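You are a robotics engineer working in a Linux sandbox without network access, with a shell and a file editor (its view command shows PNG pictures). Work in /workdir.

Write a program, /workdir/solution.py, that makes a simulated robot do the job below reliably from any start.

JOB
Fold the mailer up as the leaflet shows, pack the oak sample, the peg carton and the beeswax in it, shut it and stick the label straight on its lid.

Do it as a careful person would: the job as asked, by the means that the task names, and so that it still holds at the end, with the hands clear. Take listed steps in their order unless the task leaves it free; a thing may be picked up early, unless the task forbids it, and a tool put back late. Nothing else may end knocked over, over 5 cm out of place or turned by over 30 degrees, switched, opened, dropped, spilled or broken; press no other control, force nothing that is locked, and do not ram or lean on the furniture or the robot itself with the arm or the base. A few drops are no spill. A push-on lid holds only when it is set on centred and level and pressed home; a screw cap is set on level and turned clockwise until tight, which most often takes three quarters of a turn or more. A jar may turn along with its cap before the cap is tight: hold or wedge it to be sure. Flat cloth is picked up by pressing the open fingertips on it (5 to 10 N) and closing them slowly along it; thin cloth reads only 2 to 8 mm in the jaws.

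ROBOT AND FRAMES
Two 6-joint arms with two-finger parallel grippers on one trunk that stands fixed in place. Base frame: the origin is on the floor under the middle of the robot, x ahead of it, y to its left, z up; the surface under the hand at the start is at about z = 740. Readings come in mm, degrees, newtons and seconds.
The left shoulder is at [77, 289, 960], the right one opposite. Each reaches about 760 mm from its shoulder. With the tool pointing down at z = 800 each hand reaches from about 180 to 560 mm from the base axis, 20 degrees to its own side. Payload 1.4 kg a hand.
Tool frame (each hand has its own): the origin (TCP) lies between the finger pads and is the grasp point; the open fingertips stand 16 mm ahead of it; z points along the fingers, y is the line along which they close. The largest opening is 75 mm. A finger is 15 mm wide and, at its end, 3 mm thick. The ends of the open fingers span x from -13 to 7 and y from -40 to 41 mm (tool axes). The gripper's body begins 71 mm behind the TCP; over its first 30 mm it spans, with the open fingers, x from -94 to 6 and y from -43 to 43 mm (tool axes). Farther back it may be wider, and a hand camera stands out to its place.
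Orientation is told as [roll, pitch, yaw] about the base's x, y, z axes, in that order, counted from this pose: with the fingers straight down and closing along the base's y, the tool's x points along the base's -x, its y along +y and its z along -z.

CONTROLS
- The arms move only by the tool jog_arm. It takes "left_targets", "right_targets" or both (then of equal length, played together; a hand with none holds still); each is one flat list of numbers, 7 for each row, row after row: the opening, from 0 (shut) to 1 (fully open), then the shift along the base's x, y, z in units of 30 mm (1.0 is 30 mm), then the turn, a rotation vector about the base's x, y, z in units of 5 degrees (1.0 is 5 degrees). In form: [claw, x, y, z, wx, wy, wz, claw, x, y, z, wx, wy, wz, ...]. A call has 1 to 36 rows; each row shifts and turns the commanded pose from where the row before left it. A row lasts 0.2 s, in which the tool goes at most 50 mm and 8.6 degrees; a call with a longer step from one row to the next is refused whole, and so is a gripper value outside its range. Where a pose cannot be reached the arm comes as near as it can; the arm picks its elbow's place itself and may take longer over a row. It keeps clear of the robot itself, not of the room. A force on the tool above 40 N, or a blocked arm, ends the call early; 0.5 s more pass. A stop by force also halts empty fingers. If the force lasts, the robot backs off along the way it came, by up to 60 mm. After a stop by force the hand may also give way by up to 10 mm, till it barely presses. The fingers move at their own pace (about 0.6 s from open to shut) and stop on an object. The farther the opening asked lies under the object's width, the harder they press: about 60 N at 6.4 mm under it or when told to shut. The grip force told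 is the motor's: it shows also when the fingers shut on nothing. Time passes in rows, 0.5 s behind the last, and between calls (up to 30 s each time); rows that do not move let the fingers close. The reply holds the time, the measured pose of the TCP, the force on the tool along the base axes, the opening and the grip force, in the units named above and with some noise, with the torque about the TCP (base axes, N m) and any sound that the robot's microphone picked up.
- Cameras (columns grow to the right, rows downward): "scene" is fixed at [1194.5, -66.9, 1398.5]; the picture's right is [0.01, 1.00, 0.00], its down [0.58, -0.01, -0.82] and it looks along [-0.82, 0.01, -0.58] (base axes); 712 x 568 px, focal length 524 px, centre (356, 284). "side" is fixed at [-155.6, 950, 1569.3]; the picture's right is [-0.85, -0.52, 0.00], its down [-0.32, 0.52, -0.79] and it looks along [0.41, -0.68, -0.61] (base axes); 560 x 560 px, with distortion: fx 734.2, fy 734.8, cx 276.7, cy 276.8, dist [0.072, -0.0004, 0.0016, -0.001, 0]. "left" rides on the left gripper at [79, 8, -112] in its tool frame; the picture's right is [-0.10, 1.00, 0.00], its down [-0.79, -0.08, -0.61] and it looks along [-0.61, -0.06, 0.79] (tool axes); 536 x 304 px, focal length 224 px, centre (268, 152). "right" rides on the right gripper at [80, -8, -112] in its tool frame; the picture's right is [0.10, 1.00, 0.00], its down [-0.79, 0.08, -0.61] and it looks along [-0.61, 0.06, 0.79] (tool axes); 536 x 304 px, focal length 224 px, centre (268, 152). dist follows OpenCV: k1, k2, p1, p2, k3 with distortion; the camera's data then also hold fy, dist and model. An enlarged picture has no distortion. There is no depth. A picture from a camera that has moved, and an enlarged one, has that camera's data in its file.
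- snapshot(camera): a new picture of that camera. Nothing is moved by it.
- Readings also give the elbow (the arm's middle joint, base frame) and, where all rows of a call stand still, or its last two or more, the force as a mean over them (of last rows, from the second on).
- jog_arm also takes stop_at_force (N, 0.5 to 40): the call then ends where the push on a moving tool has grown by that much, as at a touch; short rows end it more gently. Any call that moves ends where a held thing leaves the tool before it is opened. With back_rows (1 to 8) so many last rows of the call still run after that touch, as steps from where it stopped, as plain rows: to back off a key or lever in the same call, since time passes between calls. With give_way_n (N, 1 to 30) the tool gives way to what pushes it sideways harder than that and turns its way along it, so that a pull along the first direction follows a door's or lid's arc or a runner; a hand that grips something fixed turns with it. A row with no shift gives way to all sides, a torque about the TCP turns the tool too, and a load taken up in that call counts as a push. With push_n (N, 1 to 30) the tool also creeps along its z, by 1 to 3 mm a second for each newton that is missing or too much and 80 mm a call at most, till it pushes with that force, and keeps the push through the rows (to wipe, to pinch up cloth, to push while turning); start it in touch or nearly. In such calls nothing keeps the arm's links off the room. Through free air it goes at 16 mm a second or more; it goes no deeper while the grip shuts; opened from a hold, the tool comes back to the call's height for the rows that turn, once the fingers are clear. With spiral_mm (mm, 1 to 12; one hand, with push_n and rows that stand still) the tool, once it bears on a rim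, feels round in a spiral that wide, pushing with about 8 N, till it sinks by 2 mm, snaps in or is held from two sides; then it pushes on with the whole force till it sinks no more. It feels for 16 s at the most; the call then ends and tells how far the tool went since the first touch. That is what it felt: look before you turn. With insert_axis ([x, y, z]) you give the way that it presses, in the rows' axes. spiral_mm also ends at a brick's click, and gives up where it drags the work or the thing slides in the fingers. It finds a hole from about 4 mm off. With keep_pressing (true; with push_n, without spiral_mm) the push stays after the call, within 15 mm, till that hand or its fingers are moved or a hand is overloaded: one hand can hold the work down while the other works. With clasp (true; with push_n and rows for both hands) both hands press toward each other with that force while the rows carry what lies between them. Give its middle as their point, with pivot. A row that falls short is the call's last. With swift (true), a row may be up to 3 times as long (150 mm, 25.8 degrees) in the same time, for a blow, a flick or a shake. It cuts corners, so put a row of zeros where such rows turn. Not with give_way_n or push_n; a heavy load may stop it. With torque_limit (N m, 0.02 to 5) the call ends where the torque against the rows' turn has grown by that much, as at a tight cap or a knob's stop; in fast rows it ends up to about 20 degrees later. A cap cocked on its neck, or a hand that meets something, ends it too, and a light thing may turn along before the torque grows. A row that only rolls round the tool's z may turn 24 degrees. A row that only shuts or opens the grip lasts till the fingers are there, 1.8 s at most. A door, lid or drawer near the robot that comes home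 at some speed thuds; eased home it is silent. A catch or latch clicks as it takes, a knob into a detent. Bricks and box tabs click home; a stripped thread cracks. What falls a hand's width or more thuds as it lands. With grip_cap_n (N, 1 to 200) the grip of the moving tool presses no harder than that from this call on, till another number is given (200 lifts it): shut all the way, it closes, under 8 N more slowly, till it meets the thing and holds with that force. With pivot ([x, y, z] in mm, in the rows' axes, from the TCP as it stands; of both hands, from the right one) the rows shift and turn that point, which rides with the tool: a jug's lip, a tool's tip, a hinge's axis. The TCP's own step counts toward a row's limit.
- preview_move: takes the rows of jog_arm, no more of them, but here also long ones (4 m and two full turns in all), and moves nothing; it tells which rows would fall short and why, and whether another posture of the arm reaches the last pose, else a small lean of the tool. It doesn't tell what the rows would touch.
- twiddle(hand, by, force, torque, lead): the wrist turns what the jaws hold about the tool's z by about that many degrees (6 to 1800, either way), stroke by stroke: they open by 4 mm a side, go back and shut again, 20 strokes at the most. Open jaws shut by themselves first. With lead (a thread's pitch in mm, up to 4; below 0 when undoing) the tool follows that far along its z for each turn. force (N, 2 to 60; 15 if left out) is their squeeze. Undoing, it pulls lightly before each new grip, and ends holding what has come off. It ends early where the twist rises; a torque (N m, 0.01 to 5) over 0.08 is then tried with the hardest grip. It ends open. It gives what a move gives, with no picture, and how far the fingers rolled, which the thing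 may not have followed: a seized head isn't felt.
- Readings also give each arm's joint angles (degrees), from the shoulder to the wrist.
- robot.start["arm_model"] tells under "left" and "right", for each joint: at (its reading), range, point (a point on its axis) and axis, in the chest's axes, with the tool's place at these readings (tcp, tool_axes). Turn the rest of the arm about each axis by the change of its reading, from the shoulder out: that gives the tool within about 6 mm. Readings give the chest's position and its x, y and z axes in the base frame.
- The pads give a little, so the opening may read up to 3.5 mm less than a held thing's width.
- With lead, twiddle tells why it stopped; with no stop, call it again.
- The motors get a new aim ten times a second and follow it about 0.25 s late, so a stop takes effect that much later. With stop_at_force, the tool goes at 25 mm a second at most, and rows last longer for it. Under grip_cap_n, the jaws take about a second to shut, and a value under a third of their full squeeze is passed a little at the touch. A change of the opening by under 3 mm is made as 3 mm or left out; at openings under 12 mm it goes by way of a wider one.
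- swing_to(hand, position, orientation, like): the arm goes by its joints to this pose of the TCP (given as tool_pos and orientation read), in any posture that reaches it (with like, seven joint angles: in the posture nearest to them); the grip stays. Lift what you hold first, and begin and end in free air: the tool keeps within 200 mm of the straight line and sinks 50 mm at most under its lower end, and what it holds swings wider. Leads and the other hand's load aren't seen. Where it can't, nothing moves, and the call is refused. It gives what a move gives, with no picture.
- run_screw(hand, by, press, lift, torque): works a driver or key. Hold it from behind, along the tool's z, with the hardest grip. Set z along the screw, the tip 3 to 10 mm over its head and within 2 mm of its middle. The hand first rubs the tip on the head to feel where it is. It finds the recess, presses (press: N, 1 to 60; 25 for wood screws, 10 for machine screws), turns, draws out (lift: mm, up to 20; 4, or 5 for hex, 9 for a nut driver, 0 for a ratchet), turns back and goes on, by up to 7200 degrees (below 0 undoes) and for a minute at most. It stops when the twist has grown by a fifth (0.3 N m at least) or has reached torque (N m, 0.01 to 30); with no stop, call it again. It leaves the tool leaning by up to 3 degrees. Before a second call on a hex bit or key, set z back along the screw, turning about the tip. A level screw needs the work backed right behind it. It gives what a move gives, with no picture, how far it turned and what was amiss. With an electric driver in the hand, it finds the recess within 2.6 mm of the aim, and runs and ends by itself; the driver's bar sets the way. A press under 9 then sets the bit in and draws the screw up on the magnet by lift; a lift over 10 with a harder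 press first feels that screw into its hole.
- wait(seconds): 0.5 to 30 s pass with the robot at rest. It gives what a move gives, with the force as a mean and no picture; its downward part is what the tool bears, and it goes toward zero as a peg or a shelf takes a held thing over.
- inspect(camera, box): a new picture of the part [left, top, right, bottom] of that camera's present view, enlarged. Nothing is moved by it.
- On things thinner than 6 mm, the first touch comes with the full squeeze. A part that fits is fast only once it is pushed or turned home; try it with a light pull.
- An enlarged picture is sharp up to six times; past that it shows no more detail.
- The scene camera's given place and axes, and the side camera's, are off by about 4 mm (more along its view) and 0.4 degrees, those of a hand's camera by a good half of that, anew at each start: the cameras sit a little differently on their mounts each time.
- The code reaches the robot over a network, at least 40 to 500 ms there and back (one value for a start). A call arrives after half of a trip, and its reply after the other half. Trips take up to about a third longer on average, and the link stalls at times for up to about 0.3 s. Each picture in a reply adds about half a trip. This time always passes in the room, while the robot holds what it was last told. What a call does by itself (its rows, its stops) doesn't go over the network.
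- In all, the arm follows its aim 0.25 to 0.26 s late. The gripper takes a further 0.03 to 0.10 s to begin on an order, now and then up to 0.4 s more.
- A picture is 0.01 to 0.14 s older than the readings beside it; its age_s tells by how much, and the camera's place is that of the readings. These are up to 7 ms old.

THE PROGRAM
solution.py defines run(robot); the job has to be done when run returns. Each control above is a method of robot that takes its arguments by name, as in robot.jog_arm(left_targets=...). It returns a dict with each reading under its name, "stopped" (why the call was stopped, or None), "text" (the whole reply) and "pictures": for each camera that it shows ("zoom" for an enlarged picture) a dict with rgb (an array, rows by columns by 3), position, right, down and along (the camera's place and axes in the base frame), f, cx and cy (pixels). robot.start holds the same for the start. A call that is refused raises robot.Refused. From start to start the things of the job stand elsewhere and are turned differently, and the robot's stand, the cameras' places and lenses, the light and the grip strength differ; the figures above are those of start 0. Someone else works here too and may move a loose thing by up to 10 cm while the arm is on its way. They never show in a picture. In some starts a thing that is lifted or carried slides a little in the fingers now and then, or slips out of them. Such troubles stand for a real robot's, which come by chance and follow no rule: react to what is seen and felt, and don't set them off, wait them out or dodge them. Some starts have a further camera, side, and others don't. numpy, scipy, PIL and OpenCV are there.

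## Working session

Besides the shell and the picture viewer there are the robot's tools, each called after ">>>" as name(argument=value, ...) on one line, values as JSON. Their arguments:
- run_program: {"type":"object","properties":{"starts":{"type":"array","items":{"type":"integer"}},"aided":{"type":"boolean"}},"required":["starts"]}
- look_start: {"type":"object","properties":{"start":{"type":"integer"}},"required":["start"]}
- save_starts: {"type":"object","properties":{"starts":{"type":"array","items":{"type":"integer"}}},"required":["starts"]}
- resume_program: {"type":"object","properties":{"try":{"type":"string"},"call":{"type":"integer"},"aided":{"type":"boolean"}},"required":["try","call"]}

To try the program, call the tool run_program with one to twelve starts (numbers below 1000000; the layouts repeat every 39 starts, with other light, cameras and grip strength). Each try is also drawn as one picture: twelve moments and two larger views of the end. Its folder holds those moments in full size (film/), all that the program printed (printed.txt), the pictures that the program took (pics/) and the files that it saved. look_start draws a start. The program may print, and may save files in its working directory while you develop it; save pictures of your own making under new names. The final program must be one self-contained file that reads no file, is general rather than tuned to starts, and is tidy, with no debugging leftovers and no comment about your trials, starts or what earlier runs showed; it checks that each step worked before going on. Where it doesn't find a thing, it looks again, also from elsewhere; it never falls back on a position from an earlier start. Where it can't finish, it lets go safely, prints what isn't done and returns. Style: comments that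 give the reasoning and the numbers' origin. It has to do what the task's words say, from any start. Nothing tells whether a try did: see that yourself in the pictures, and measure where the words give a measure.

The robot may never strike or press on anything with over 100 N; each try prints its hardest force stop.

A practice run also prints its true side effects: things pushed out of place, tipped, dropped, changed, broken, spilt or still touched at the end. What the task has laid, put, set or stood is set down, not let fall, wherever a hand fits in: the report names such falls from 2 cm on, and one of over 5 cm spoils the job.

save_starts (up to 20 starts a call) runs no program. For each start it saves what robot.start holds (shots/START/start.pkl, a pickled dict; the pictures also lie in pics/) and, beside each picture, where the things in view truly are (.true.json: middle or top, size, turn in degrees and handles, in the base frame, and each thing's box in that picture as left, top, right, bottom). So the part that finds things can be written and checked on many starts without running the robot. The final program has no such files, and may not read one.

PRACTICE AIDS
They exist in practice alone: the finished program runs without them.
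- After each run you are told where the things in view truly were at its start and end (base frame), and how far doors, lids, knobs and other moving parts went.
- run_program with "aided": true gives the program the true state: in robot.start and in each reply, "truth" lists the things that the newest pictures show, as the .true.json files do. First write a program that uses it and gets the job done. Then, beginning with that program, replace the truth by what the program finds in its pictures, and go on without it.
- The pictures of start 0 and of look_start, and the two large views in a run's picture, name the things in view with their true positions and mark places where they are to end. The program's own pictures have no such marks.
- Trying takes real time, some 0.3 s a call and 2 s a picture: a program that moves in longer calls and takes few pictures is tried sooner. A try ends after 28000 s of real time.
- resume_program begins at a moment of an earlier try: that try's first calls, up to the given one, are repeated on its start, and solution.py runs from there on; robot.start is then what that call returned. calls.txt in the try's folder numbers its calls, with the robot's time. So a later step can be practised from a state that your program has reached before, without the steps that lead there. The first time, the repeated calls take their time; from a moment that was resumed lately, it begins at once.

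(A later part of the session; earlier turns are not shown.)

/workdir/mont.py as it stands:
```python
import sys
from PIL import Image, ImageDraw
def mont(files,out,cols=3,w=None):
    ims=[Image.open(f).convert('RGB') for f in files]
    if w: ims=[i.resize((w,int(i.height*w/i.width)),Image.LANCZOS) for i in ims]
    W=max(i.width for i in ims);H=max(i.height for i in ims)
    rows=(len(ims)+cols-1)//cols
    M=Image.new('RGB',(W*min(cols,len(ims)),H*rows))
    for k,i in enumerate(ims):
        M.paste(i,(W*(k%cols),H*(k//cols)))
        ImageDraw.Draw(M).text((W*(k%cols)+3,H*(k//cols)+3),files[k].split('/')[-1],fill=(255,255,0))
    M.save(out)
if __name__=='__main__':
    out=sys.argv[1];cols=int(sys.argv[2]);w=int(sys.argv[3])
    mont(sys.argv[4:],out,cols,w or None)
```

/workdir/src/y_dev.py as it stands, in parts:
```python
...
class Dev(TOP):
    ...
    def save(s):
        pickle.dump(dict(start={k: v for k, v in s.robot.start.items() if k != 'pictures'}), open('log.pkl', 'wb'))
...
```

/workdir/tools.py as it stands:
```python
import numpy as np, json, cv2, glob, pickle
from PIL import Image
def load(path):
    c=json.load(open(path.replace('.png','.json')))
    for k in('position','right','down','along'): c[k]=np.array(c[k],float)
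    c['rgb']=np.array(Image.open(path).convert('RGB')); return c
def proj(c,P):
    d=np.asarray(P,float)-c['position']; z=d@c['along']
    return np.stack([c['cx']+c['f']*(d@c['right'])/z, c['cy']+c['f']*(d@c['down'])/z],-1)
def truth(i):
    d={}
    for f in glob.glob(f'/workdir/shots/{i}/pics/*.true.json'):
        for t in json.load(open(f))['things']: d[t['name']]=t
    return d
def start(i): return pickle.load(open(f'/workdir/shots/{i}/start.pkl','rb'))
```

```bash
cd /workdir && cat src/m_plan.py src/n_job.py src/y_dev.py src/z_exp.py; cat S.sh L.sh P.sh
```

```text
# ---------------------------------------------------------------- choosing where to fold

class Rehearsal(Shutter):
    """Goes through the moves without the robot, with the mailer at the origin, and notes where hands and card get to."""

    def __init__(self, rig):
        self.world = World(rig.robot.start)
        self.arms = {hand: Arm(self.world, hand, rig.robot.start) for hand in HANDS}
        for hand, arm in self.arms.items():
            arm.aim = self.placed(hand, [PARKED])[0]
        self.moments, self.card, self.aside, self.clicks = [], [], set(), 0

    def play(self, paths, *_, **options):
        self.aside -= set(paths)
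        for k in range(max(map(len, paths.values()))):
            ends = {hand: paths[hand][min(k, len(paths[hand]) - 1)] if hand in paths else arm.aim for hand, arm in self.arms.items()}
            count = int(max(np.abs(between(self.arms[hand].aim.tool, ends[hand].tool) / (30, 30, 30, 15, 15, 15)).max() for hand in paths)) + 1
            self.moments += [{hand: arm.aim.toward(ends[hand], (i + 1) / count) for hand, arm in self.arms.items() if hand not in self.aside}
                             for i in range(count)]
            for hand in paths:
                self.arms[hand].aim = ends[hand]
        self.card.append(card_points(self.world.frames()))
        self.clicks += 2

    def go(self, speed=None, within=None, **paths):
        self.play(paths)

    def insist(self, hand, path, *_, **options):
        self.play({hand: path})

    def route(self, hand, goal, height):
        return [raised_to(self.arms[hand].aim.but(force=NOTHING), TABLE + height), goal]

    def stand_by(self, *hands):
        self.park(*hands)
        self.aside |= set(hands)

    def survey(self, *_, **options):
        return 1

    def require(self, holds, complaint):
        pass

    def show(self, *_):
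        pass


class Script:
    """What a rehearsal needs, wherever the mailer lies."""

    def __init__(self, rehearsal):
        def distinct(hands, moments):
            moments = [moment for moment in moments if all(hand in moment for hand in hands)]
            tools = np.array([[moment[hand].tool for hand in hands] for moment in moments])
            keep = thinned((tools[..., :3, :] * (60, 60, 60, 1)).reshape(len(tools), -1), 15)
            return [(tools[keep, k], np.array([moments[i][hand].width for i in keep])) for k, hand in enumerate(hands)]

        def underside(points):
            points = points[np.argsort(points[:, 2])]
            return points[thinned(points[:, :2], 10)]

        def swept(moments):
            return underside(np.vstack([hand_points(*distinct([hand], moments)[0])[0].reshape(-1, 3) for hand in HANDS]))

        self.poses = {hand: distinct([hand], rehearsal.moments)[0] for hand in HANDS}
        pairs = distinct(HANDS, rehearsal.moments)
        lie = shift(390) @ spin(Z, -90)
        nearest = np.argsort(arms_apart(*[(lie @ tools, widths) for tools, widths in pairs]))[:40]
        self.pairs = [(tools[nearest], widths[nearest]) for tools, widths in pairs]
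        self.hands = swept(rehearsal.moments)
        # The robot checks the commanded pose, which lies some 1.5 mm farther for each newton.
        self.commanded = swept([{hand: one.moved(shift(*1.5 * one.force)).but(OPEN) for hand, one in moment.items()}
                                for moment in rehearsal.moments])
        self.card = underside(np.vstack(rehearsal.card))

    def margins(self, world, room, x, y, yaw):
        lie = shift(x, y) @ spin(Z, yaw)
        hands, card = apply(lie, self.hands), apply(lie, self.card)
        tips = hands[hands[:, 2] < TABLE + 5]
        return np.r_[room.clearance(hands, room.feeder()).min() / 14, room.clearance(card, room.feeder()).min() / 12,
                     outside(apply(lie, self.commanded), *CROSSBAR).min() / 16, -room.off_table(flat(tips)).max(initial=-99) / 12,
                     arms_apart(*[(lie @ tools, widths) for tools, widths in self.pairs]).min() / 25,
                     np.concatenate([arm_margins(world, room, hand, lie @ self.poses[hand][0]).min(1) for hand in HANDS])]


def rehearse(rig):
    rehearsal, scripts = Rehearsal(rig), {}
    for part, moves in (("ears", rehearsal.ear_steps()), ("box", rehearsal.box_steps()), ("lid", rehearsal.lid_steps())):
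        rehearsal.moments, rehearsal.card = [], []
        for step in moves:
            step.action()
        scripts[part] = Script(rehearsal)
    return scripts


# ---------------------------------------------------------------- the job

def area(points):
    """The part of the table's grid that points cover."""
    covered = np.zeros(TABLE_GRID.shape, np.uint8)
    cells = (flat(points) - TABLE_GRID[0, 0]) / CELL + 0.5 + 0.5j
    covered[tuple(np.clip(part, 0, n - 1).astype(int) for part, n in zip((cells.real, cells.imag), covered.shape))] = 1
    return cv2.morphologyEx(covered, cv2.MORPH_CLOSE, np.ones((8, 8))) > 0


class Packer(Labeller):
    def cost(self, parts, lie):
        return sum(shortfall(self.scripts[part].margins(self.world, self.room, *lie)).sum() for part in parts)

    def best_lie(self, *parts):
        """Where the mailer has to lie for these parts of the job, and how short of room the arms still are there."""
        def cost(lie):
            return self.cost(parts, lie) + 1e-6 * np.sum(((lie - (390, 5, -90)) * (3, 1, 4)) ** 2)

        tried = sorted((np.array([x, y, yaw]) for x in (340, 370, 400) for y in range(-150, 151, 50) for yaw in (-125, -110, -95, -80)), key=cost)
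        found = min((minimize(cost, lie, method="Nelder-Mead", options=dict(
            initial_simplex=lie + np.r_[np.zeros((1, 3)), np.diag([15, 25, 6])], xatol=1, fatol=0.02, maxfev=60))
            for lie in tried[:3]), key=lambda result: result.fun)
        return found.x, found.fun

    def choose_lies(self):
        both, cost = self.best_lie("ears", "box")
        self.lies = {"ears": both, "box": both, "lid": self.best_lie("lid")[0]}
        if cost > 0.6:
            (ears, first), (box, second) = self.best_lie("ears"), self.best_lie("box")
            if first + second < cost - 0.3:
                self.lies.update(ears=ears, box=box)
        self.say('lies', self.lies, cost)

    def busy_area(self):
        """Where the blank will be pushed along, and where card and hands will come down to the goods' height."""
        parts = [apply(lying(self.lie() + share * self.short_of(self.lies["ears"])), EDGE_POINT) for share in np.linspace(0.3, 1, 8)]
        for part, lie in self.lies.items():
            script = self.scripts[part]
            points = apply(shift(*lie[:2]) @ spin(Z, lie[2]), np.vstack([script.hands, script.card]))
            parts.append(points[points[:, 2] < TABLE + 32])
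        # Beside the box, the hand needs room to take a good.
        return Plan(area(np.vstack(parts + [solid(grid(flat(self.lies["lid"]) + 45, 155, 175, 10), 0).reshape(-1, 3)])))

    def clear_table(self):
        busy = self.busy_area()

        def room_of(good):
            return busy.distance[good.beyond(TABLE_GRID, good.place, good.yaw) < 0].min()

        for good in sorted(self.room.goods, key=room_of):
            if room_of(good) < 22:
                self.carry(good, *self.depots(good, busy), 25)

    def settle(self, part):
        """Brings the mailer to where this part of the job can be done, unless it lies well enough."""
        goal = self.lies[part]
        for tries in range(18):
            off, cost = np.linalg.norm(self.short_of(goal) * LIE_SCALE), self.cost([part], self.lie())
            if off < 8 + tries or off < 40 and cost < (1.25 + tries / 20) * self.cost([part], goal) + 0.2:
                return self.park(*HANDS)
            (self.drag if max(self.world.angles().values()) > 80 else self.push_blank)(goal)
        raise Hindered("the mailer could not be brought within reach")

    def packed(self, good):
        return np.all(np.abs(apply(inverse(self.world.floor()), solid(good.place, TABLE))[:2]) < (65, 38))

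    def pack(self, good):
        """The fingers only fit in the middle of the box, so the goods are stacked there."""
        self.park(*HANDS)
        self.survey()
        below = sum(other.size[2] for other in self.room.goods if self.packed(other))
        self.carry(good, [self.world.floor() @ shift(0, 0, CARD + below) @ spin(Z, 180)], [0], 97, -210 * self.world.floor()[:3, 0])
        self.press("left", self.own("left").but(OPEN), rest=1)
        if not self.spot(good, self.toned([self.view("left")]), 60):
            self.search_for(good)

    def recover(self, ranges):
        """Sets down what is carried, lets go of all, draws the hands back and looks at everything afresh."""
        good = self.carrying
        self.withdraw()
        for cameras in (HANDS, HANDS + tuple(self.fixed)):
            with suppress(Hindered):
                self.survey(ranges, 12, cameras)
                break
        else:
            if self.angle("back") < 20:
                self.stand_by(*HANDS)
                self.find_blank([self.view(name) for name in HANDS + tuple(self.fixed)])
        if good:
            good.base = 0
            self.search_for(good)

    def withdraw(self):
        good, self.carrying = self.carrying, None
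        for arm in self.arms.values():
            arm.restart()
        if good and self.arms["left"].width > good.size[1] - 6:
            held = self.arms["left"].aim
            with suppress(Hindered):
                self.push(50, 2, stop_at_force=12, left=[held.moved(shift(z=TABLE + 4 - apply(held.tool, held.at)[2]))])
            self.arms["left"].restart()
        for hand, arm in self.arms.items():
            loose = arm.aim.but(min(max(arm.width + 8, 30), OPEN))
            with suppress(Hindered):
                self.push(rest=3, grip_cap_n=200, **{hand: [loose]})
                if loose.tool[2, 3] < TABLE + 90 or loose.tool[2, 2] > -0.8:
                    self.go(speed=90, **{hand: [loose.drawn_back(60)]})
        within_reach = np.abs(self.short_of((390, 0, -90)) / (80, 200, 40)).max() < 1
        for hand, arm in self.arms.items():
            with suppress(Hindered, self.robot.Refused):
                (self.park if within_reach else self.stand_by)(hand)
                if arm.adrift:
                    self.anchor(hand)

    def attempt(self, what, action, done, ranges=(), tries=4):
        for _ in range(tries):
            try:
                action()
                if done():
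                    return
                self.say('NOT DONE', what)
            except (Hindered, self.robot.Refused) as trouble:
                self.say('TROUBLE', what, trouble)
            self.recover(ranges)
            if done() and ranges:
                return
        raise Hindered(f"could not {what}")

    def fold(self, part, step):
        def action():
            if not any(map(self.holds, HANDS)):
                self.settle(part)
            step.action()

        self.attempt(step.what, action, lambda: self.angle(step.crease) > step.least, step.ranges)

    def prepare(self):
        self.explore()
        self.choose_lies()

    def agenda(self):
        """What is to be done, in order."""
        self.scripts = rehearse(self)
        return [("look round", self.prepare),
                ("make room", partial(self.attempt, "make room", self.clear_table, lambda: True)),
                *((step.what, partial(self.fold, "ears", step)) for step in self.ear_steps()),
                *((step.what, partial(self.fold, "box", step)) for step in self.box_steps()),
                ("bring the box", partial(self.attempt, "bring the box", partial(self.settle, "lid"), lambda: True)),
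                *((f"pack {k}", lambda k=k: self.attempt("pack", partial(self.pack, self.room.goods[k]), partial(self.packed, self.room.goods[k]))) for k in range(3)),
                *((step.what, partial(self.fold, "lid", step)) for step in self.lid_steps()),
                ("stick the label", self.stick_label)]


import resource, pickle, os, copy, time, traceback, glob, re
np.set_printoptions(precision=1, suppress=True, linewidth=200)
FAKE = os.environ.get('V'); NUMBER = int(FAKE or re.findall(r'start(\d+)', os.getcwd())[-1])
class Stub:
    def __init__(s, robot, start): s.robot, s.start = robot, start
    def __getattr__(s, k): return getattr(s.robot, k)
def freeze(o):
    if isinstance(o, (Room, Plan, Thing)): return ('#', type(o).__name__, freeze(o.__dict__))
    if callable(o): return ('#', 'fn', o.__name__)
    return {k: freeze(v) for k, v in o.items()} if isinstance(o, dict) else [freeze(v) for v in o] if isinstance(o, list) else o
def thaw(o):
    if isinstance(o, tuple) and o[:1] == ('#',):
        if o[1] == 'fn': return globals()[o[2]]
        r = object.__new__(globals()[o[1]]); r.__dict__.update(thaw(o[2])); return r
    return {k: thaw(v) for k, v in o.items()} if isinstance(o, dict) else [thaw(v) for v in o] if isinstance(o, list) else o
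TOP = globals().get('Packer', Folder)
class Dev(TOP):
    def __init__(s, robot):
        s.n = 0; s.tr = {}; s.fits = []; s.out = open('log.txt', 'a'); s.clock = 0; s.done = None; s.fresh = []; c = None; now = robot.start
        if now['clock'] > 1:
            f = min(glob.glob(f'/workdir/ckpt/{NUMBER}_*.pkl'), key=lambda f: (round(abs(float(f[:-4].split('_')[-1]) - now['clock']), 1), -os.path.getmtime(f)))
            c = pickle.load(open(f, 'rb')); robot = Stub(robot, c.get('start') or pickle.load(open(f'/workdir/ckpt/start{NUMBER}.pkl', 'rb'))); s.say('resumed', f, now['clock'])
        s.upd(robot.start); s.cams = {k: View(v) for k, v in robot.start['pictures'].items() if k not in HANDS}
        super().__init__(robot)
        if c:
            s.__dict__.update(thaw(c['dev'])); s.world.__dict__.update(c['world'])
            for h, a in s.arms.items():
                a.__dict__.update(c[h]); a.aim = Aim(**c[h + 'aim']); a.read(now)
        fit = s.world.fit
        def logged(views, *a, **o):
            w = s.world; g = fit(views, *a, **o)
            if s.done: s.say(f'   look {s.n} {g[0]}/{g[1]}', w.x[w.at['mailer']], ' '.join(f'{s.short(k)}={a:.0f}' for k, a in w.angles().items() if abs(a) > 1.5), '|', s.state())
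            return g
        s.world.fit = logged
    def reckon(s, views, ranges, slid):
        vs = []
        for v in views:
            v = copy.copy(v); v.rgb = v.rgb.clip(0, 255).astype(np.uint8); v.tones = None; vs.append(v.__dict__)
        w = s.world; rec = dict(n=s.n, views=vs, x0=w.x.copy(), P0=w.P.copy(), seen=dict(w.last_seen_at), ranges=ranges, slid=slid, mounts=w.mounts, truth={k: s.tr[k] for k in s.fresh}, old=dict(s.tr))
        try: super().reckon(views, ranges, slid)
        finally: s.dump(dict(rec, x=w.x.copy()))
    def checkpoint(s, name):
        s.done = name
        if FAKE: return
        s.call('wait', seconds=0.5)
        f = f'/workdir/ckpt/start{NUMBER}.pkl'
        if not os.path.exists(f): pickle.dump(s.robot.start, open(f, 'wb'))
        c = dict( dev=freeze({k: v for k, v in s.__dict__.items() if k in ('n', 'tr', 'done') + KEEP}), world={k: v for k, v in s.world.__dict__.items() if k not in ('chains', 'fit')})
        for h, a in s.arms.items(): c[h] = {k: v for k, v in a.__dict__.items() if k not in ('world', 'chain', 'aim')}; c[h + 'aim'] = a.aim.__dict__
        pickle.dump(c, open(f'/workdir/ckpt/{NUMBER}_{name.replace(" ", "-")}_{s.clock}.pkl', 'wb')); s.say(f'== {name} done at call {s.n} t={s.clock:.0f}')
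    def upd(s, r):
        for t in r.get('truth', []): s.tr[t['name']] = t
        if 'truth' in r: s.fresh = [t['name'] for t in r['truth']]
        s.clock = r.get('clock', s.clock)
        if 'left_grip_force' in r: s.last = r
    def call(s, tool, **a):
        r = super().call(tool, **a); s.n += 1; s.upd(r)
        if tool in ('jog_arm', 'swing_to', 'wait'):
            extra = [l for l in r['text'].split('\n') if not any(l.startswith(k) for k in ('clock', 'left_', 'right_', 'chest', 'left joints allow', 'right joints allow', 'stops so far'))]
            extra += [(k, v) for k, v in r.items() if k not in s.robot.start and k != 'truth' and not k.startswith(HANDS)]
            if extra: s.say('  ', s.n, extra)
        return r
    def say(s, *a): print(*a, file=s.out, flush=True)
    def short(s, k): return ''.join(w[0] for w in k.split()) if ' ' in k else k[:2]
    def now(s, k, default=0): return s.tr.get('mailer ' + k, {}).get('now', default)
    def zoom(s, name, P, half):
        v = s.cams[name]; p = v.project(P); h = half * v.f[0] / v.depth(P)
        return s.call('inspect', camera=name, box=[int(p[0] - h), int(p[1] - h), int(p[0] + h), int(p[1] + h)])
    def peek(s, half=200):
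        for n in s.cams: s.zoom(n, s.world.floor()[:3, 3] + (0, 0, 50), half)
    def state(s):
        m = s.tr.get('mailer')
        return ("M=%.0f,%.0f,%.0f,%.0f,%.0f " % (*m['centre'], m['yaw'], m['tilt']) if 'mailer' in s.fresh else '') + ' '.join(s.short(n[7:]) + f"={s.tr[n]['now']:.0f}" for n in s.fresh if abs(s.tr[n].get('now', 0)) >= 1.5)
    def show(s, tag, *hs):
        B = inverse(s.world.floor()); out = f"{s.n} t={s.clock:.0f} {tag}:"
        for h in hs:
            a = s.arms[h]; p = apply(B @ a.tool(), a.aim.at)
            out += f" {h[0]} {np.round(p).astype(int)} err{np.round(p - apply(B @ a.aim.tool, a.aim.at)).astype(int)} w{a.width:.1f} g{s.last[h + '_grip_force']:.0f} F{np.round(B[:3, :3] @ a.force).astype(int)}"
        s.say(out, s.state())
    def seen(s, th, score, place, yaw):
        t = s.tr.get(th.name); e = ''
        if t: e = 'err %.1f %.1f %.1f z=%.0f tilt=%.0f%s' % ((place - flat(t['centre'])).real, (place - flat(t['centre'])).imag, 0 if th.corner else (yaw - t['yaw'] + 90) % 180 - 90, t['centre'][2], t['tilt'], '' if th.name in s.fresh else ' old')
        s.say(f'   seen {s.n} {th.name} {score:.2f} {place:.0f} {yaw:.0f}', e)
    def dump(s, fit):
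        with open('fits.pkl', 'ab') as f: pickle.dump(fit, f)
    def save(s):
        pickle.dump(dict(start={k: v for k, v in s.robot.start.items() if k != 'pictures'}), open('log.pkl', 'wb'))
KEEP = ('room', 'lies')
def run(robot):
    t0 = time.time(); d = Dev(robot); todo = stages(d); names = [n for n, _ in todo]
    try:
        for name, step in todo[names.index(d.done) + 1 if d.done else 0:]:
            step(); d.checkpoint(name)
    except Exception as e: d.say('FAILED', name, traceback.format_exc() if not isinstance(e, Hindered) else e)
    d.say('END', d.n, d.clock, 'cpu', round(time.process_time()), 'wall', round(time.time() - t0), 'MB', resource.getrusage(0).ru_maxrss // 1000)
    d.save()
def stages(d):
    return d.agenda()
#!/bin/bash
# S.sh RUN: troubles and the end of each start
for d in /workdir/runs/$1_*; do echo -n "== $(basename $d | sed 's/.*start//'): "; grep "^==" $d/log.txt | tail -1 | sed 's/== //' | tr '\n' ' '; grep "^END" $d/log.txt
awk '{n=($1=="look"||$1=="seen")?$2:$1; if (n ~ /^[0-9]+$/) c=n+0; if ($0 ~ /TROUBLE|NOT DONE|FAILED|Error/ || ($0 ~ /^ +[0-9]+ \[/ && $0 !~ /heard: click/)) print "   ", c, $0}' $d/log.txt | sed -E 's/ +/ /g' | cut -c1-${2:-150} | head -${3:-7}; done
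#!/bin/bash
# L.sh RUN START FROM TO [width]: log lines between two calls
awk -v a=$3 -v b=$4 '{n=($1=="look"||$1=="seen")?$2:$1; if (n ~ /^[0-9]+$/) c=n+0; if (c>=a && c<=b) print}' /workdir/runs/$1_start$2/log.txt | sed -E 's/ +/ /g; s/\[ /[/g; s/\.0([],])/\1/g; s/ (lfe|rfe|lbe|rbe)=(9[0-5]|8[89])//g' | grep -v "^ [0-9]* \[(.stops so far" | cut -c1-${5:-210}
#!/bin/bash
# P.sh RUN START CALL... : montage of the pictures taken at those calls -> tmp/m.png
python3 - "$@" <<'F'
import sys,glob,re
from mont import mont
d=f'/workdir/runs/{sys.argv[1]}_start{sys.argv[2]}'
L=[l.split() for l in open(d+'/calls.txt') if l[0].isdigit()]
shots=[int(l[0]) for l in L if l[3] in('snapshot','inspect')]
fs=[f for f in sorted(glob.glob(d+'/pics/*.png'),key=lambda f:int(f.split('/')[-1].split('_')[0])) if not f.split('/')[-1].startswith('000')]
assert len(fs)==len(shots),(len(fs),len(shots))
sel=[fs[shots.index(int(n))] for n in sys.argv[3:]]
mont(sel,'/workdir/tmp/m.png',2 if len(sel)<5 else 3,536 if len(sel)<5 else 450)
F
```

```bash
cd /workdir && ./S.sh 061 220 9; ./L.sh 061 2 380 398 200
```

```text
== 0: stick the label done at call 639 t=1037 END 639 1037.3 cpu 36 wall 1603 MB 275
== 1: stick the label done at call 733 t=1114 END 733 1114.3 cpu 36 wall 1702 MB 220
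 516 516 ['stopped in row 7 (left hand): the held thing left the tool; the commanded pose is now the measured one', ('stopped in row 7 (left hand)', 'the held thing left the tool; the commanded pose is now the measured o
 516 TROUBLE pack stopped in row 7 (left hand): the held thing left the tool; the commanded pose is now the measured one
== 10: stick the label done at call 661 t=1063 END 661 1063.4 cpu 36 wall 1595 MB 289
== 11: stick the label done at call 664 t=1162 END 664 1162.0 cpu 37 wall 1724 MB 268
== 12: shut the lid done at call 653 t=989 END 658 998.1 cpu 34 wall 1492 MB 273
 178 178 ['stopped in row 17 (right hand): the force on the tool passed its limit at 40 N (the readings are from after the stop); the commanded pose is now the measured one', ('stops so far', '1, the hardest at 40 N'), (
 178 TROUBLE fold the right front ear stopped in row 17 (right hand): the force on the tool passed its limit at 40 N (the readings are from after the stop); the commanded pose is now the measured one
 179 179 [('stops so far', '1, the hardest at 40 N')]
 180 180 [('stops so far', '1, the hardest at 40 N')]
 181 181 [('stops so far', '1, the hardest at 40 N')]
 182 182 [('stops so far', '1, the hardest at 40 N')]
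 183 183 [('stops so far', '1, the hardest at 40 N')]
 184 184 [('stops so far', '1, the hardest at 40 N')]
 185 185 [('stops so far', '1, the hardest at 40 N')]
== 2: stick the label done at call 696 t=1071 END 696 1071.1 cpu 40 wall 1649 MB 303
 50 TROUBLE make room the peg carton is not in the jaws
 393 393 ['stopped in row 5 (left hand): the force on the tool passed its limit at 40 N (the readings are from after the stop); the commanded pose is now the measured one', ('stops so far', '1, the hardest at 40 N'), ('s
 393 TROUBLE raise the walls and roll the right side stopped in row 5 (left hand): the force on the tool passed its limit at 40 N (the readings are from after the stop); the commanded pose is now the measured one
 394 394 [('stops so far', '1, the hardest at 40 N')]
 395 395 [('stops so far', '1, the hardest at 40 N')]
 396 396 [('stops so far', '1, the hardest at 40 N')]
 397 397 [('stops so far', '1, the hardest at 40 N')]
 398 398 [('stops so far', '1, the hardest at 40 N')]
 399 399 [('stops so far', '1, the hardest at 40 N')]
== 3: fold the left front ear done at call 345 t=518 END 424 649.7 cpu 39 wall 917 MB 243
 193 TROUBLE fold the right back ear the mailer could not be brought within reach
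 359 TROUBLE crease the right flap the mailer has been moved
 378 TROUBLE crease the right flap the mailer has been moved
 398 TROUBLE crease the right flap the mailer has been moved
 418 TROUBLE crease the right flap the mailer has been moved
 424 FAILED crease the right flap could not crease the right flap
== 36: raise the walls and roll the right side done at call 404 t=611 END 677 1085.9 cpu 50 wall 1818 MB 296
 374 374 ['stopped in row 6 (left hand): the force on the tool passed its limit at 40 N (the readings are from after the stop); the commanded pose is now the measured one', ('stops so far', '1, the hardest at 40 N'), ('s
 374 TROUBLE raise the walls and roll the right side stopped in row 6 (left hand): the force on the tool passed its limit at 40 N (the readings are from after the stop); the commanded pose is now the measured one
 375 375 [('stops so far', '1, the hardest at 40 N')]
 376 376 [('stops so far', '1, the hardest at 40 N')]
 377 377 [('stops so far', '1, the hardest at 40 N')]
 378 378 [('stops so far', '1, the hardest at 40 N')]
 379 379 [('stops so far', '1, the hardest at 40 N')]
 380 380 [('stops so far', '1, the hardest at 40 N')]
 381 381 [('stops so far', '1, the hardest at 40 N')]
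== 4: stick the label done at call 642 t=1094 END 642 1094.5 cpu 35 wall 1653 MB 289
== 5: bring the box done at call 467 t=796 END 539 892.9 cpu 36 wall 1293 MB 261
 509 TROUBLE pack the oak sample was not found
 517 TROUBLE pack no finger fits behind the oak sample
 525 TROUBLE pack no finger fits behind the oak sample
 533 TROUBLE pack no finger fits behind the oak sample
 539 FAILED pack 0 could not pack
== 6: stick the label done at call 676 t=1033 END 676 1032.8 cpu 36 wall 1561 MB 257
 485 485 ['stopped in row 4 (left hand): the held thing left the tool; the commanded pose is now the measured one', ('stopped in row 4 (left hand)', 'the held thing left the tool; the commanded pose is now the measured o
 485 TROUBLE pack stopped in row 4 (left hand): the held thing left the tool; the commanded pose is now the measured one
== 8: shut the lid done at call 577 t=929 END 590 955.7 cpu 31 wall 1457 MB 301
 590 590 ['stopped in row 2 (right hand): the force on the tool passed its limit at 40 N (the readings are from after the stop); the commanded pose is now the measured one', ('stops so far', '1, the hardest at 40 N'), ('
 590 FAILED stick the label stopped in row 2 (right hand): the force on the tool passed its limit at 40 N (the readings are from after the stop); the commanded pose is now the measured one
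380 t=553 alone: l [-89 2 65] err[-3 -1 -2] w68.4 g0 F[1 2 21] M=389,3,741,-80,0 low=19 fw=92 bw=91
381 t=554 closed: l [-89 1 66] err[-3 -2 -1] w63.4 g0 F[0 2 20] M=390,3,741,-80,0 low=19 fw=92 bw=91
382 t=556 spread: l [-89 2 67] err[-2 -1 0] w70.0 g0 F[-1 0 23] M=390,3,741,-80,0 low=19 fw=89 bw=88
 look 384 243/343 [391.9 0.5 -80.2] fr=89 ba=89 li=-27 ro=16 lo=20 | M=390,3,741,-80,0 low=19 fw=89 bw=88
386 t=564 upright: r [93 -11 131] err[-2 1 1] w74.9 g0 F[1 -6 0] M=390,3,742,-80,0 riw=6 rwt=7 low=19 row=84
387 t=566 level: r [36 -16 73] err[1 3 -3] w70.9 g0 F[0 1 4] M=390,3,741,-80,0 rwt=82 riw=12 row=90 low=19 fw=89
388 t=568 45: r [55 -17 39] err[5 2 -2] w50.2 g0 F[1 -3 2] M=390,3,741,-80,0 row=89 riw=40 rwt=98 low=19 fw=89
389 t=569 72: r [67 -16 35] err[-2 3 4] w27.7 g1 F[3 -5 2] M=390,3,741,-80,0 riw=56 row=89 rwt=98 low=19 fw=89
390 t=571 pinched 0: r [85 -17 32] err[-3 2 1] w21.4 g14 F[3 -4 4] M=390,3,741,-80,0 riw=64 row=89 rwt=98 low=19 fw=89
391 t=573 pinched 13: r [89 -16 34] err[0 3 3] w14.9 g20 F[-5 3 3] M=390,3,741,-80,0 riw=99 row=89 rwt=74 low=19
392 t=575 pinched 13: r [90 -16 33] err[1 3 2] w14.6 g60 F[-3 1 5] M=390,3,741,-80,0 riw=99 row=89 rwt=74 low=19
 393 ['stopped in row 5 (left hand): the force on the tool passed its limit at 40 N (the readings are from after the stop); the commanded pose is now the measured one', ('stops so far', '1, the hardes
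TROUBLE raise the walls and roll the right side stopped in row 5 (left hand): the force on the tool passed its limit at 40 N (the readings are from after the stop); the commanded pose is now the measu
```

```bash
cd /workdir && cat t50.py | head -70; cat t49.py | head -30; cat ed.py; nproc
```

```text
from t45 import *
from tools import load
import os
def run_world(run,n,name='look-round'):
    d=f'/workdir/runs/{run}_start{n}'; t0=os.path.getmtime(d+'/log.txt')
    f=min(glob.glob(f'ckpt/{n}_{name}_*.pkl'),key=lambda f:(os.path.getmtime(f)>t0+5,abs(os.path.getmtime(f)-t0)))
    c=pickle.load(open(f,'rb')); w=World(pickle.load(open(f'ckpt/start{n}.pkl','rb'))); w.__dict__.update(c['world']); return w,d,c
def pics(d):
    shots=[int(l.split()[0]) for l in open(d+'/calls.txt') if l[0].isdigit() and l.split()[3] in('snapshot','inspect')]
    fs=sorted(glob.glob(d+'/pics/*.png'),key=lambda f:int(f.split('/')[-1].split('_')[0]))
    z=[f for f in fs if f.split('/')[-1].startswith('000')]
    return [(0,f) for f in z]+list(zip(shots,fs[len(z):]))
def view(w,f):
    name=f.split('_')[-1][:-4]; v=View(load(f)); v.name=name; v.hidden=np.zeros(v.rgb.shape[:2],np.uint8)
    if name in HANDS:
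        tool=v.told@inverse(nominal_mount(name)); v.q=w.chains[name].solve(tool,postures(name,tool[None])[0][0]); v.way=np.zeros(6)
    w.place(v)
    if name in HANDS: v.hidden=hand_mask(v,v.camera@inverse(w.mounts[name]),75)
    v.tones=np.float16(tones(v)); return v
if __name__=='__main__':
  ims=[]
  for a in sys.argv[1:]:
    run,n=a.split('/'); w,d,c=run_world(run,n); vs=[view(w,f) for k,f in pics(d) if k<=26]
    room=Room(vs,w.floor()); t=room.off_table.distance<0; G=TABLE_GRID[t]
    print(a,'table x',G.real.min(),'y',G.imag.min(),G.imag.max())
    im=np.uint8(np.dstack([room.wood*255,room.wood*200+room.blank*55,t*120])); ims.append(im)
  sheet(ims[:12],4)
from t45 import *
exec(open('src/y_dev.py').read().split('class Stub')[1].split('TOP =')[0].join(['class Stub','']))
def packer(n,name):
    w,st,c=world_of(n,name); p=object.__new__(Packer); p.world=w; p.__dict__.update(thaw(c['dev']))
    p.arms={h:Arm(w,h,st) for h in HANDS}
    for h,a in p.arms.items(): a.__dict__.update(c[h]); a.aim=Aim(**c[h+'aim'])
    p.say=print; p.carrying=None
    return p
if __name__=='__main__':
    p=packer(12,'shut-the-lid')
    def go(**k):
        T=np.array([a.tool for a in k['right']]); print(postures('right',T)[0].round()); print(T[:,:3,3].round()); raise SystemExit
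    p.go=go; print(p.world.chains['right'].limits.T); p.look_at_label()
def sub(f,a,b,n=1):
    f='/workdir/src/'+f; s=open(f).read(); assert s.count(a)>=1,(f,a); assert n==0 or s.count(a)==1,('many',f,a); open(f,'w').write(s.replace(a,b))
def cut(f,a,b,new=''):
    """replaces from the start of a up to (not including) b"""
    f='/workdir/src/'+f; s=open(f).read(); i=s.index(a); j=s.index(b,i+1) if b else len(s); open(f,'w').write(s[:i]+new+s[j:])
2
```

```bash
cd /workdir && ./L.sh 061 2 393 440 190 | cut -c1-190 | head -30; echo; ./L.sh 061 36 368 410 190 | head -36; grep -n "^393 \|^394 " runs/061_start2/calls.txt | cut -c1-600
```

```text
 393 ['stopped in row 5 (left hand): the force on the tool passed its limit at 40 N (the readings are from after the stop); the commanded pose is now the measured one', ('stops so far', '1, 
TROUBLE raise the walls and roll the right side stopped in row 5 (left hand): the force on the tool passed its limit at 40 N (the readings are from after the stop); the commanded pose is now
 look 403 256/442 [393. -1.4 -79.9] fr=83 ba=84 li=-26 ro=88 rt=90 ri=90 lo=20 | M=391,2,741,-80,0 rwt=76 low=18 row=90 riw=104
== raise the walls and roll the right side done at call 404 t=590
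409 t=597 holds: r [84 1 72] err[-2 -2 -1] w67.3 g0 F[6 -1 24] M=391,2,741,-80,0 rwt=78 riw=102 row=90 bw=83 fw=83
 410 ['heard: click, click', ('heard', 'click, click'), ('stops so far', '1, the hardest at 40 N')]
412 t=605 upright: l [-91 -12 131] err[4 0 1] w74.7 g0 F[-3 -6 0] M=390,2,741,-80,0 rwt=81 liw=7 riw=98 row=90 lwt=7 low=85
413 t=608 level: l [-36 -16 73] err[-2 3 -2] w70.7 g0 F[0 1 4] M=390,2,741,-80,0 rwt=82 lwt=82 liw=12 low=90 riw=97 row=90
414 t=609 45: l [-54 -15 40] err[-4 4 -1] w49.7 g1 F[-3 -2 4] M=390,2,741,-80,0 rwt=82 low=89 liw=45 lwt=94 riw=97 row=90
415 t=611 72: l [-65 -15 34] err[4 4 4] w28.1 g1 F[-6 -5 3] M=390,2,741,-80,0 rwt=82 liw=60 low=89 lwt=95 riw=97 row=90
416 t=612 pinched 0: l [-84 -15 32] err[5 4 1] w21.2 g16 F[-6 -3 4] M=390,2,741,-80,0 rwt=82 liw=69 low=89 lwt=94 riw=97 row=90
417 t=615 pinched 13: l [-87 -16 33] err[2 3 2] w15.5 g27 F[6 5 4] M=390,2,742,-80,0 rwt=82 liw=101 low=89 lwt=71 riw=97 row=90
418 t=617 pinched 13: l [-88 -15 33] err[1 4 2] w14.8 g60 F[6 4 6] M=390,3,742,-80,0 rwt=82 liw=101 low=89 lwt=73 riw=97 row=90
419 t=619 pinched 0: l [-91 -17 32] err[-2 2 1] w8.5 g46 F[-5 -2 4] M=389,4,741,-80,0 rwt=82 liw=108 low=90 lwt=72 riw=97 row=90
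 422 ['heard: click, click', ('heard', 'click, click'), ('stops so far', '1, the hardest at 40 N')]
422 t=624 drawn down: l [-92 -17 19] err[-4 2 -7] w11.3 g8 F[-5 -1 14] M=389,4,741,-80,0 rwt=82 low=90 liw=100 lwt=80 riw=97 row=90
424 t=627 opened: l [-90 -19 18] err[-1 0 -4] w32.4 g0 F[2 2 -2] M=389,4,741,-80,0 rwt=82 low=90 liw=99 lwt=80 riw=97 row=90
 look 426 104/249 [392.1 2.1 -79.8] fr=83 ba=84 li=-26 ro=89 rt=90 ri=90 lo=90 lt=90 li=90 | M=389,4,741,-80,0 rwt=82 riw=97 row=90 lwt=80 liw=99 low=90
429 t=633 home: l [-87 -1 73] err[0 -1 1] w0.0 g42 F[0 1 17] M=389,4,741,-80,0 rwt=82 lwt=86 riw=97 liw=94 row=90 low=90
 look 435 142/510 [391.5 1.5 -80. ] fr=83 ba=84 li=-26 ro=88 rt=89 ri=90 lo=90 lt=90 li=90 | M=389,5,741,-80,0 rwt=82 lwt=85 row=90 low=90 riw=97 liw=94
== roll the left side done at call 436 t=642

368 t=550 level: r [36 -16 72] err[2 3 -3] w71.0 g0 F[0 1 4] M=388,-9,741,-82,0 rwt=82 riw=12 row=90 lbe=87 low=18
369 t=552 45: r [55 -15 40] err[5 4 0] w49.2 g0 F[1 -3 4] M=388,-9,741,-82,0 row=89 rwt=98 riw=39 lbe=87 low=18 fw=90
370 t=553 72: r [66 -15 34] err[-3 4 4] w27.7 g0 F[2 -5 3] M=388,-9,741,-82,0 riw=56 row=89 rwt=98 lbe=87 low=18 fw=90
371 t=555 pinched 0: r [84 -15 31] err[-5 4 0] w21.4 g15 F[2 -3 3] M=388,-9,741,-82,0 riw=64 row=89 rwt=98 lbe=87 low=18 fw=90
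372 t=557 pinched 13: r [87 -16 32] err[-1 3 1] w14.9 g26 F[-7 5 2] M=388,-9,741,-82,0 riw=99 row=89 rwt=74 lbe=87 low=18
373 t=559 pinched 13: r [87 -16 32] err[-1 3 1] w14.9 g53 F[-6 5 3] M=388,-9,741,-82,0 riw=99 row=89 rwt=74 lbe=87 low=18
 374 ['stopped in row 6 (left hand): the force on the tool passed its limit at 40 N (the readings are from after the stop); the commanded pose is now the measured one', ('stops so far', '1, 
TROUBLE raise the walls and roll the right side stopped in row 6 (left hand): the force on the tool passed its limit at 40 N (the readings are from after the stop); the commanded pose is now
 look 384 259/375 [387.5 -10.6 -81.6] fr=82 ba=84 li=-29 ro=79 rt=80 ri=80 lo=19 | M=389,-10,741,-82,0 rwt=73 low=18 row=90 riw=106
387 t=582 pinched: l [-89 20 53] err[0 -1 0] w2.0 g53 F[-1 1 0] M=389,-9,743,-82,1 low=18 bw=83 fw=83 rwt=74 li=-28
388 t=584 back 63: l [-90 19 -1] err[-1 1 -1] w2.0 g54 F[-5 -10 6] M=395,-9,764,-82,22 low=18 bw=83 fw=83 rwt=74
 look 390 79/311 [390.8 -5.7 -82.5] fr=82 ba=61 li=-29 ro=79 rt=80 ri=80 lo=19 | M=395,-9,764,-82,22 low=18 bw=83 fw=83 rwt=74
 look 390 66/310 [392.6 -1.4 -84.3] fr=82 ba=61 li=-29 ro=79 rt=80 ri=80 lo=19 | M=395,-9,764,-82,22 low=18 bw=83 fw=83 rwt=74
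 look 390 62/312 [392.6 -0.6 -84.6] fr=82 ba=61 li=-29 ro=79 rt=80 ri=80 lo=19 | M=395,-9,764,-82,22 low=18 bw=83 fw=83 rwt=74
 look 390 65/310 [392.8 -1.6 -84.3] fr=82 ba=61 li=-29 ro=79 rt=80 ri=80 lo=19 | M=395,-9,764,-82,22 low=18 bw=83 fw=83 rwt=74
395 t=596 pinched: r [91 45 66] err[3 1 3] w8.6 g53 F[1 -4 0] M=394,-8,764,-82,22 rwt=73 riw=107 row=90 low=18
TROUBLE raise the walls and roll the right side the card is not in the jaws
 look 403 310/485 [387. -8.3 -82.4] fr=82 ba=80 li=-28 ro=87 rt=90 ri=90 lo=19 | M=389,-8,741,-82,0 rwt=70 low=18 row=90 riw=109
== raise the walls and roll the right side done at call 404 t=611
408 t=617 holds: r [84 1 71] err[-3 -2 -2] w67.7 g0 F[6 3 22] M=389,-8,741,-82,0 rwt=69 riw=109 row=90 bw=82 fw=82
410 t=624 upright: l [-90 -11 133] err[5 1 4] w74.9 g0 F[-3 -2 1] M=389,-8,741,-82,0 rwt=69 liw=6 riw=109 row=90 lwt=7 low=85
393:393 576.8 s jog_arm
394:394 578.1 s jog_arm
```

```bash
cd /workdir && for d in runs/061_* runs/060_*; do echo -n "$(basename $d): "; grep -o "^ *[0-9]* \[.heard: [a-z, ]*" $d/log.txt | sed -E "s/ +/ /g; s/\[.heard: //" | tr '\n' ';'; echo; done; ./L.sh 061 8 578 592 200; ./L.sh 061 0 600 640 200 | tail -22
```

```text
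061_start0:  361 click, click; 393 click, click;
061_start1:  422 click, click; 455 click, click;
061_start10:  367 click, click; 400 click, click;
061_start11:  389 click, click; 420 click, click;
061_start12:  431 click, click; 463 click, click;
061_start2:  410 click, click; 422 click, click;
061_start3: 
061_start36: 
061_start4:  354 click, click; 385 click, click;
061_start5:  395 click, click; 440 click, click;
061_start6:  378 click, click; 405 click, click;
061_start8:  341 click, click; 380 click, click;
060_start0: 
060_start1: 
060_start10: 
060_start12: 
060_start2: 
060_start20:  370 click, click; 398 click, click;
060_start36: 
060_start4: 
060_start6:  372 click, click; 399 click, click;
060_start71:  428 click, click; 463 click, click;
 look 580 268/611 [390. 5.8 -90.2] fr=90 ba=87 li=89 tu=90 ro=90 rt=90 ri=90 rw=91 lo=91 lt=90 li=90 lw=92 | M=391,8,741,-91,0 rwt=86 lwt=86 row=90 low=90 riw=94 rlw=93 liw=93 llw=92
 seen 583 label 0.84 353-335j 75 err 1.7 -3.3 -0.0 z=815 tilt=0
label plan (np.float64(0.008), np.float64(0.0), -1, np.int64(55), np.int64(45), 0)
 590 ['stopped in row 2 (right hand): the force on the tool passed its limit at 40 N (the readings are from after the stop); the commanded pose is now the measured one', ('stops so far', '1, the harde
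FAILED stick the label stopped in row 2 (right hand): the force on the tool passed its limit at 40 N (the readings are from after the stop); the commanded pose is now the measured one
END 590 955.7 cpu 31 wall 1457 MB 301
603 t=966 label pinched: r [488 18 87] err[-3 2 -1] w0.2 g60 F[-1 1 4] M=386,3,741,-88,0 lwt=86 low=90 liw=94 llw=94 li=91 fw=89 tf=88
604 t=970 label peeled: r [463 52 175] err[0 1 0] w0.2 g60 F[1 0 -3] M=386,3,741,-88,0 lwt=86 low=90 liw=94 llw=94 li=91 fw=89 tf=88
 look 608 234/640 [387.7 4.6 -88.7] fr=89 ba=89 li=93 tu=90 ro=90 rt=90 ri=90 rw=91 lo=90 lt=90 li=90 lw=93 | M=386,3,741,-88,0 rwt=85 lwt=86 li=91 low=90 liw=94 llw=94 rlw=93 riw=94
612 t=982 label over: r [37 11 144] err[0 0 -3] w0.2 g60 F[0 8 -2] M=386,3,741,-88,0 rwt=85 li=91 rlw=93 riw=94 row=90 lwt=86 bw=91 low=90
614 t=986 label laid: r [36 32 84] err[-1 0 3] w0.2 g60 F[-2 -7 1] M=386,3,741,-88,0 rwt=85 rlw=93 li=91 riw=94 row=90 bw=91 tf=88 fw=89
618 t=995 holds: l [-87 2 73] err[1 2 0] w0.0 g42 F[-4 0 18] M=386,3,741,-88,0 lwt=86 llw=94 liw=94 low=90 rwt=85 rlw=93 li=91
620 t=998 label left: r [37 70 84] err[0 2 3] w14.1 g0 F[-2 -6 2] M=386,3,741,-88,0 lwt=87 llw=94 liw=93 low=90 bw=91 rwt=85 rlw=93
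629 t=1017 holds: l [-88 2 73] err[0 2 0] w0.0 g45 F[-3 1 19] M=386,3,741,-88,0 lwt=87 llw=94 low=90 liw=92 li=91 tf=89 fw=89 rwt=85
631 t=1027 wiped: r [47 39 80] err[-6 -4 -2] w0.0 g45 F[-2 6 -1] M=386,2,741,-88,0 lwt=87 llw=94 low=90 liw=92 rwt=85 rlw=93 li=92
 look 636 214/566 [389.1 3.3 -88.2] fr=89 ba=89 li=93 tu=90 ro=90 rt=90 ri=90 rw=91 lo=90 lt=90 li=90 lw=93 | M=386,2,741,-88,0 lwt=87 rwt=85 low=90 row=90 liw=92 riw=94 rlw=93 llw=94
 seen 638 label 0.84 395-15j 92 err 3.3 1.7 0.8 z=810 tilt=2
== stick the label done at call 639 t=1037
END 639 1037.3 cpu 36 wall 1603 MB 275
```

```bash
cd /workdir && ls runs/061_start8 runs/061_start8/film; ./P.sh 061 8 583; cat runs/061_start8/printed.txt | tail -5
```

```text
runs/061_start8:
calls.txt
film
film.png
fits.pkl
log.pkl
log.txt
pics
printed.txt
solution.py

runs/061_start8/film:
00_0s.png
01_49s.png
02_79s.png
03_122s.png
04_189s.png
05_262s.png
06_404s.png
07_530s.png
08_653s.png
09_774s.png
10_849s.png
11_956s.png
```

View /workdir/tmp/m.png

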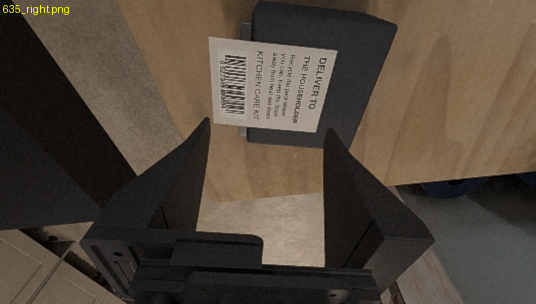

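```bash
cd /workdir && python3 -c "
from PIL import Image
im=Image.open('runs/061_start8/film/11_956s.png'); print(im.size)
im=Image.open('runs/061_start8/film.png'); print(im.size)
w,h=im.size
im.crop((0,int(h*0.55),w,h)).save('tmp/m.png')
"; grep -a "label" runs/061_start8/printed.txt | head
```

```text
(640, 400)
(1280, 1000)
```

View /workdir/tmp/m.png

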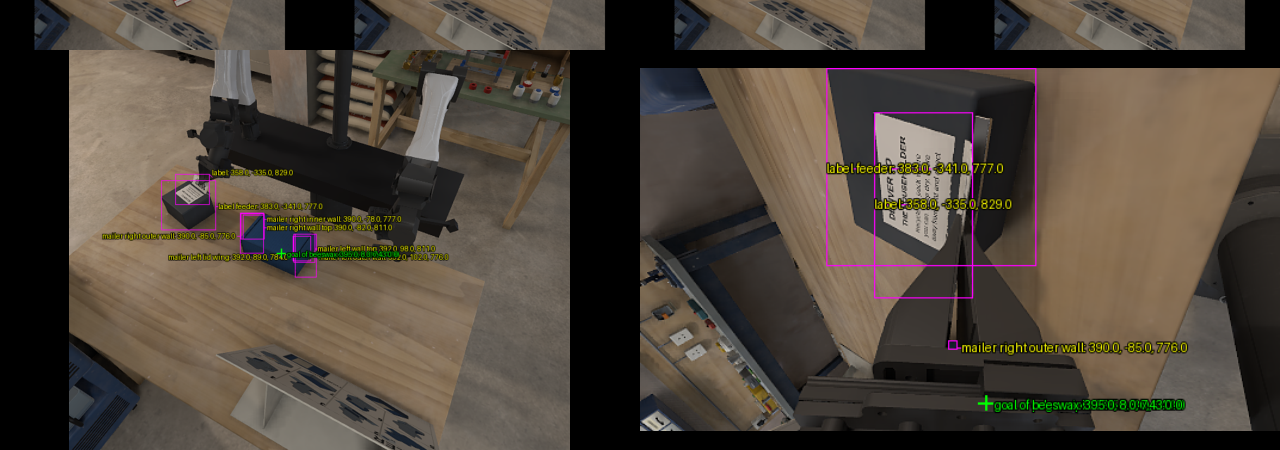

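```bash
cd /workdir && for n in 0 1 2 4 5 6 8 10 11 12; do echo -n "$n: "; awk '/ set:/{f=1} f&&/seen/{printf "%s %s %s | ", $2,$3,($3=="beeswax"?$4:$5); f=0} /bring the box/{printf "BOX "}' runs/061_start$n/log.txt | sed 's/.*BOX//'; echo; done; cat mont.py | head -20
```

```text
0:  431 oak 0.67 | 444 oak 0.70 | 465 peg 0.71 | 488 beeswax 0.91 | 
1:  488 oak 0.71 | 502 oak 0.68 | 557 peg 0.83 | 580 beeswax 0.94 | 
2:  455 oak 0.55 | 469 oak 0.61 | 492 peg 0.68 | 513 beeswax 0.94 | 
4:  418 oak 0.69 | 434 oak 0.56 | 456 peg 0.78 | 479 beeswax 0.93 | 
5:  472 oak 0.68 | 485 oak 0.24 | 
6:  438 oak 0.74 | 451 oak 0.48 | 473 peg 0.77 | 524 beeswax 0.92 | 
8:  415 oak 0.68 | 430 oak 0.68 | 454 peg 0.82 | 474 beeswax 0.92 | 
10:  431 oak 0.62 | 469 oak 0.52 | 489 peg 0.75 | 512 beeswax 0.90 | 
11:  452 oak 0.66 | 465 oak 0.43 | 491 peg 0.73 | 515 beeswax 0.94 | 
12:  499 oak 0.70 | 513 oak 0.64 | 535 peg 0.73 | 554 beeswax 0.92 | 
import sys
from PIL import Image, ImageDraw
def mont(files,out,cols=3,w=None):
    ims=[Image.open(f).convert('RGB') for f in files]
    if w: ims=[i.resize((w,int(i.height*w/i.width)),Image.LANCZOS) for i in ims]
    W=max(i.width for i in ims);H=max(i.height for i in ims)
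    rows=(len(ims)+cols-1)//cols
    M=Image.new('RGB',(W*min(cols,len(ims)),H*rows))
    for k,i in enumerate(ims):
        M.paste(i,(W*(k%cols),H*(k//cols)))
        ImageDraw.Draw(M).text((W*(k%cols)+3,H*(k//cols)+3),files[k].split('/')[-1],fill=(255,255,0))
    M.save(out)
if __name__=='__main__':
    out=sys.argv[1];cols=int(sys.argv[2]);w=int(sys.argv[3])
    mont(sys.argv[4:],out,cols,w or None)
```

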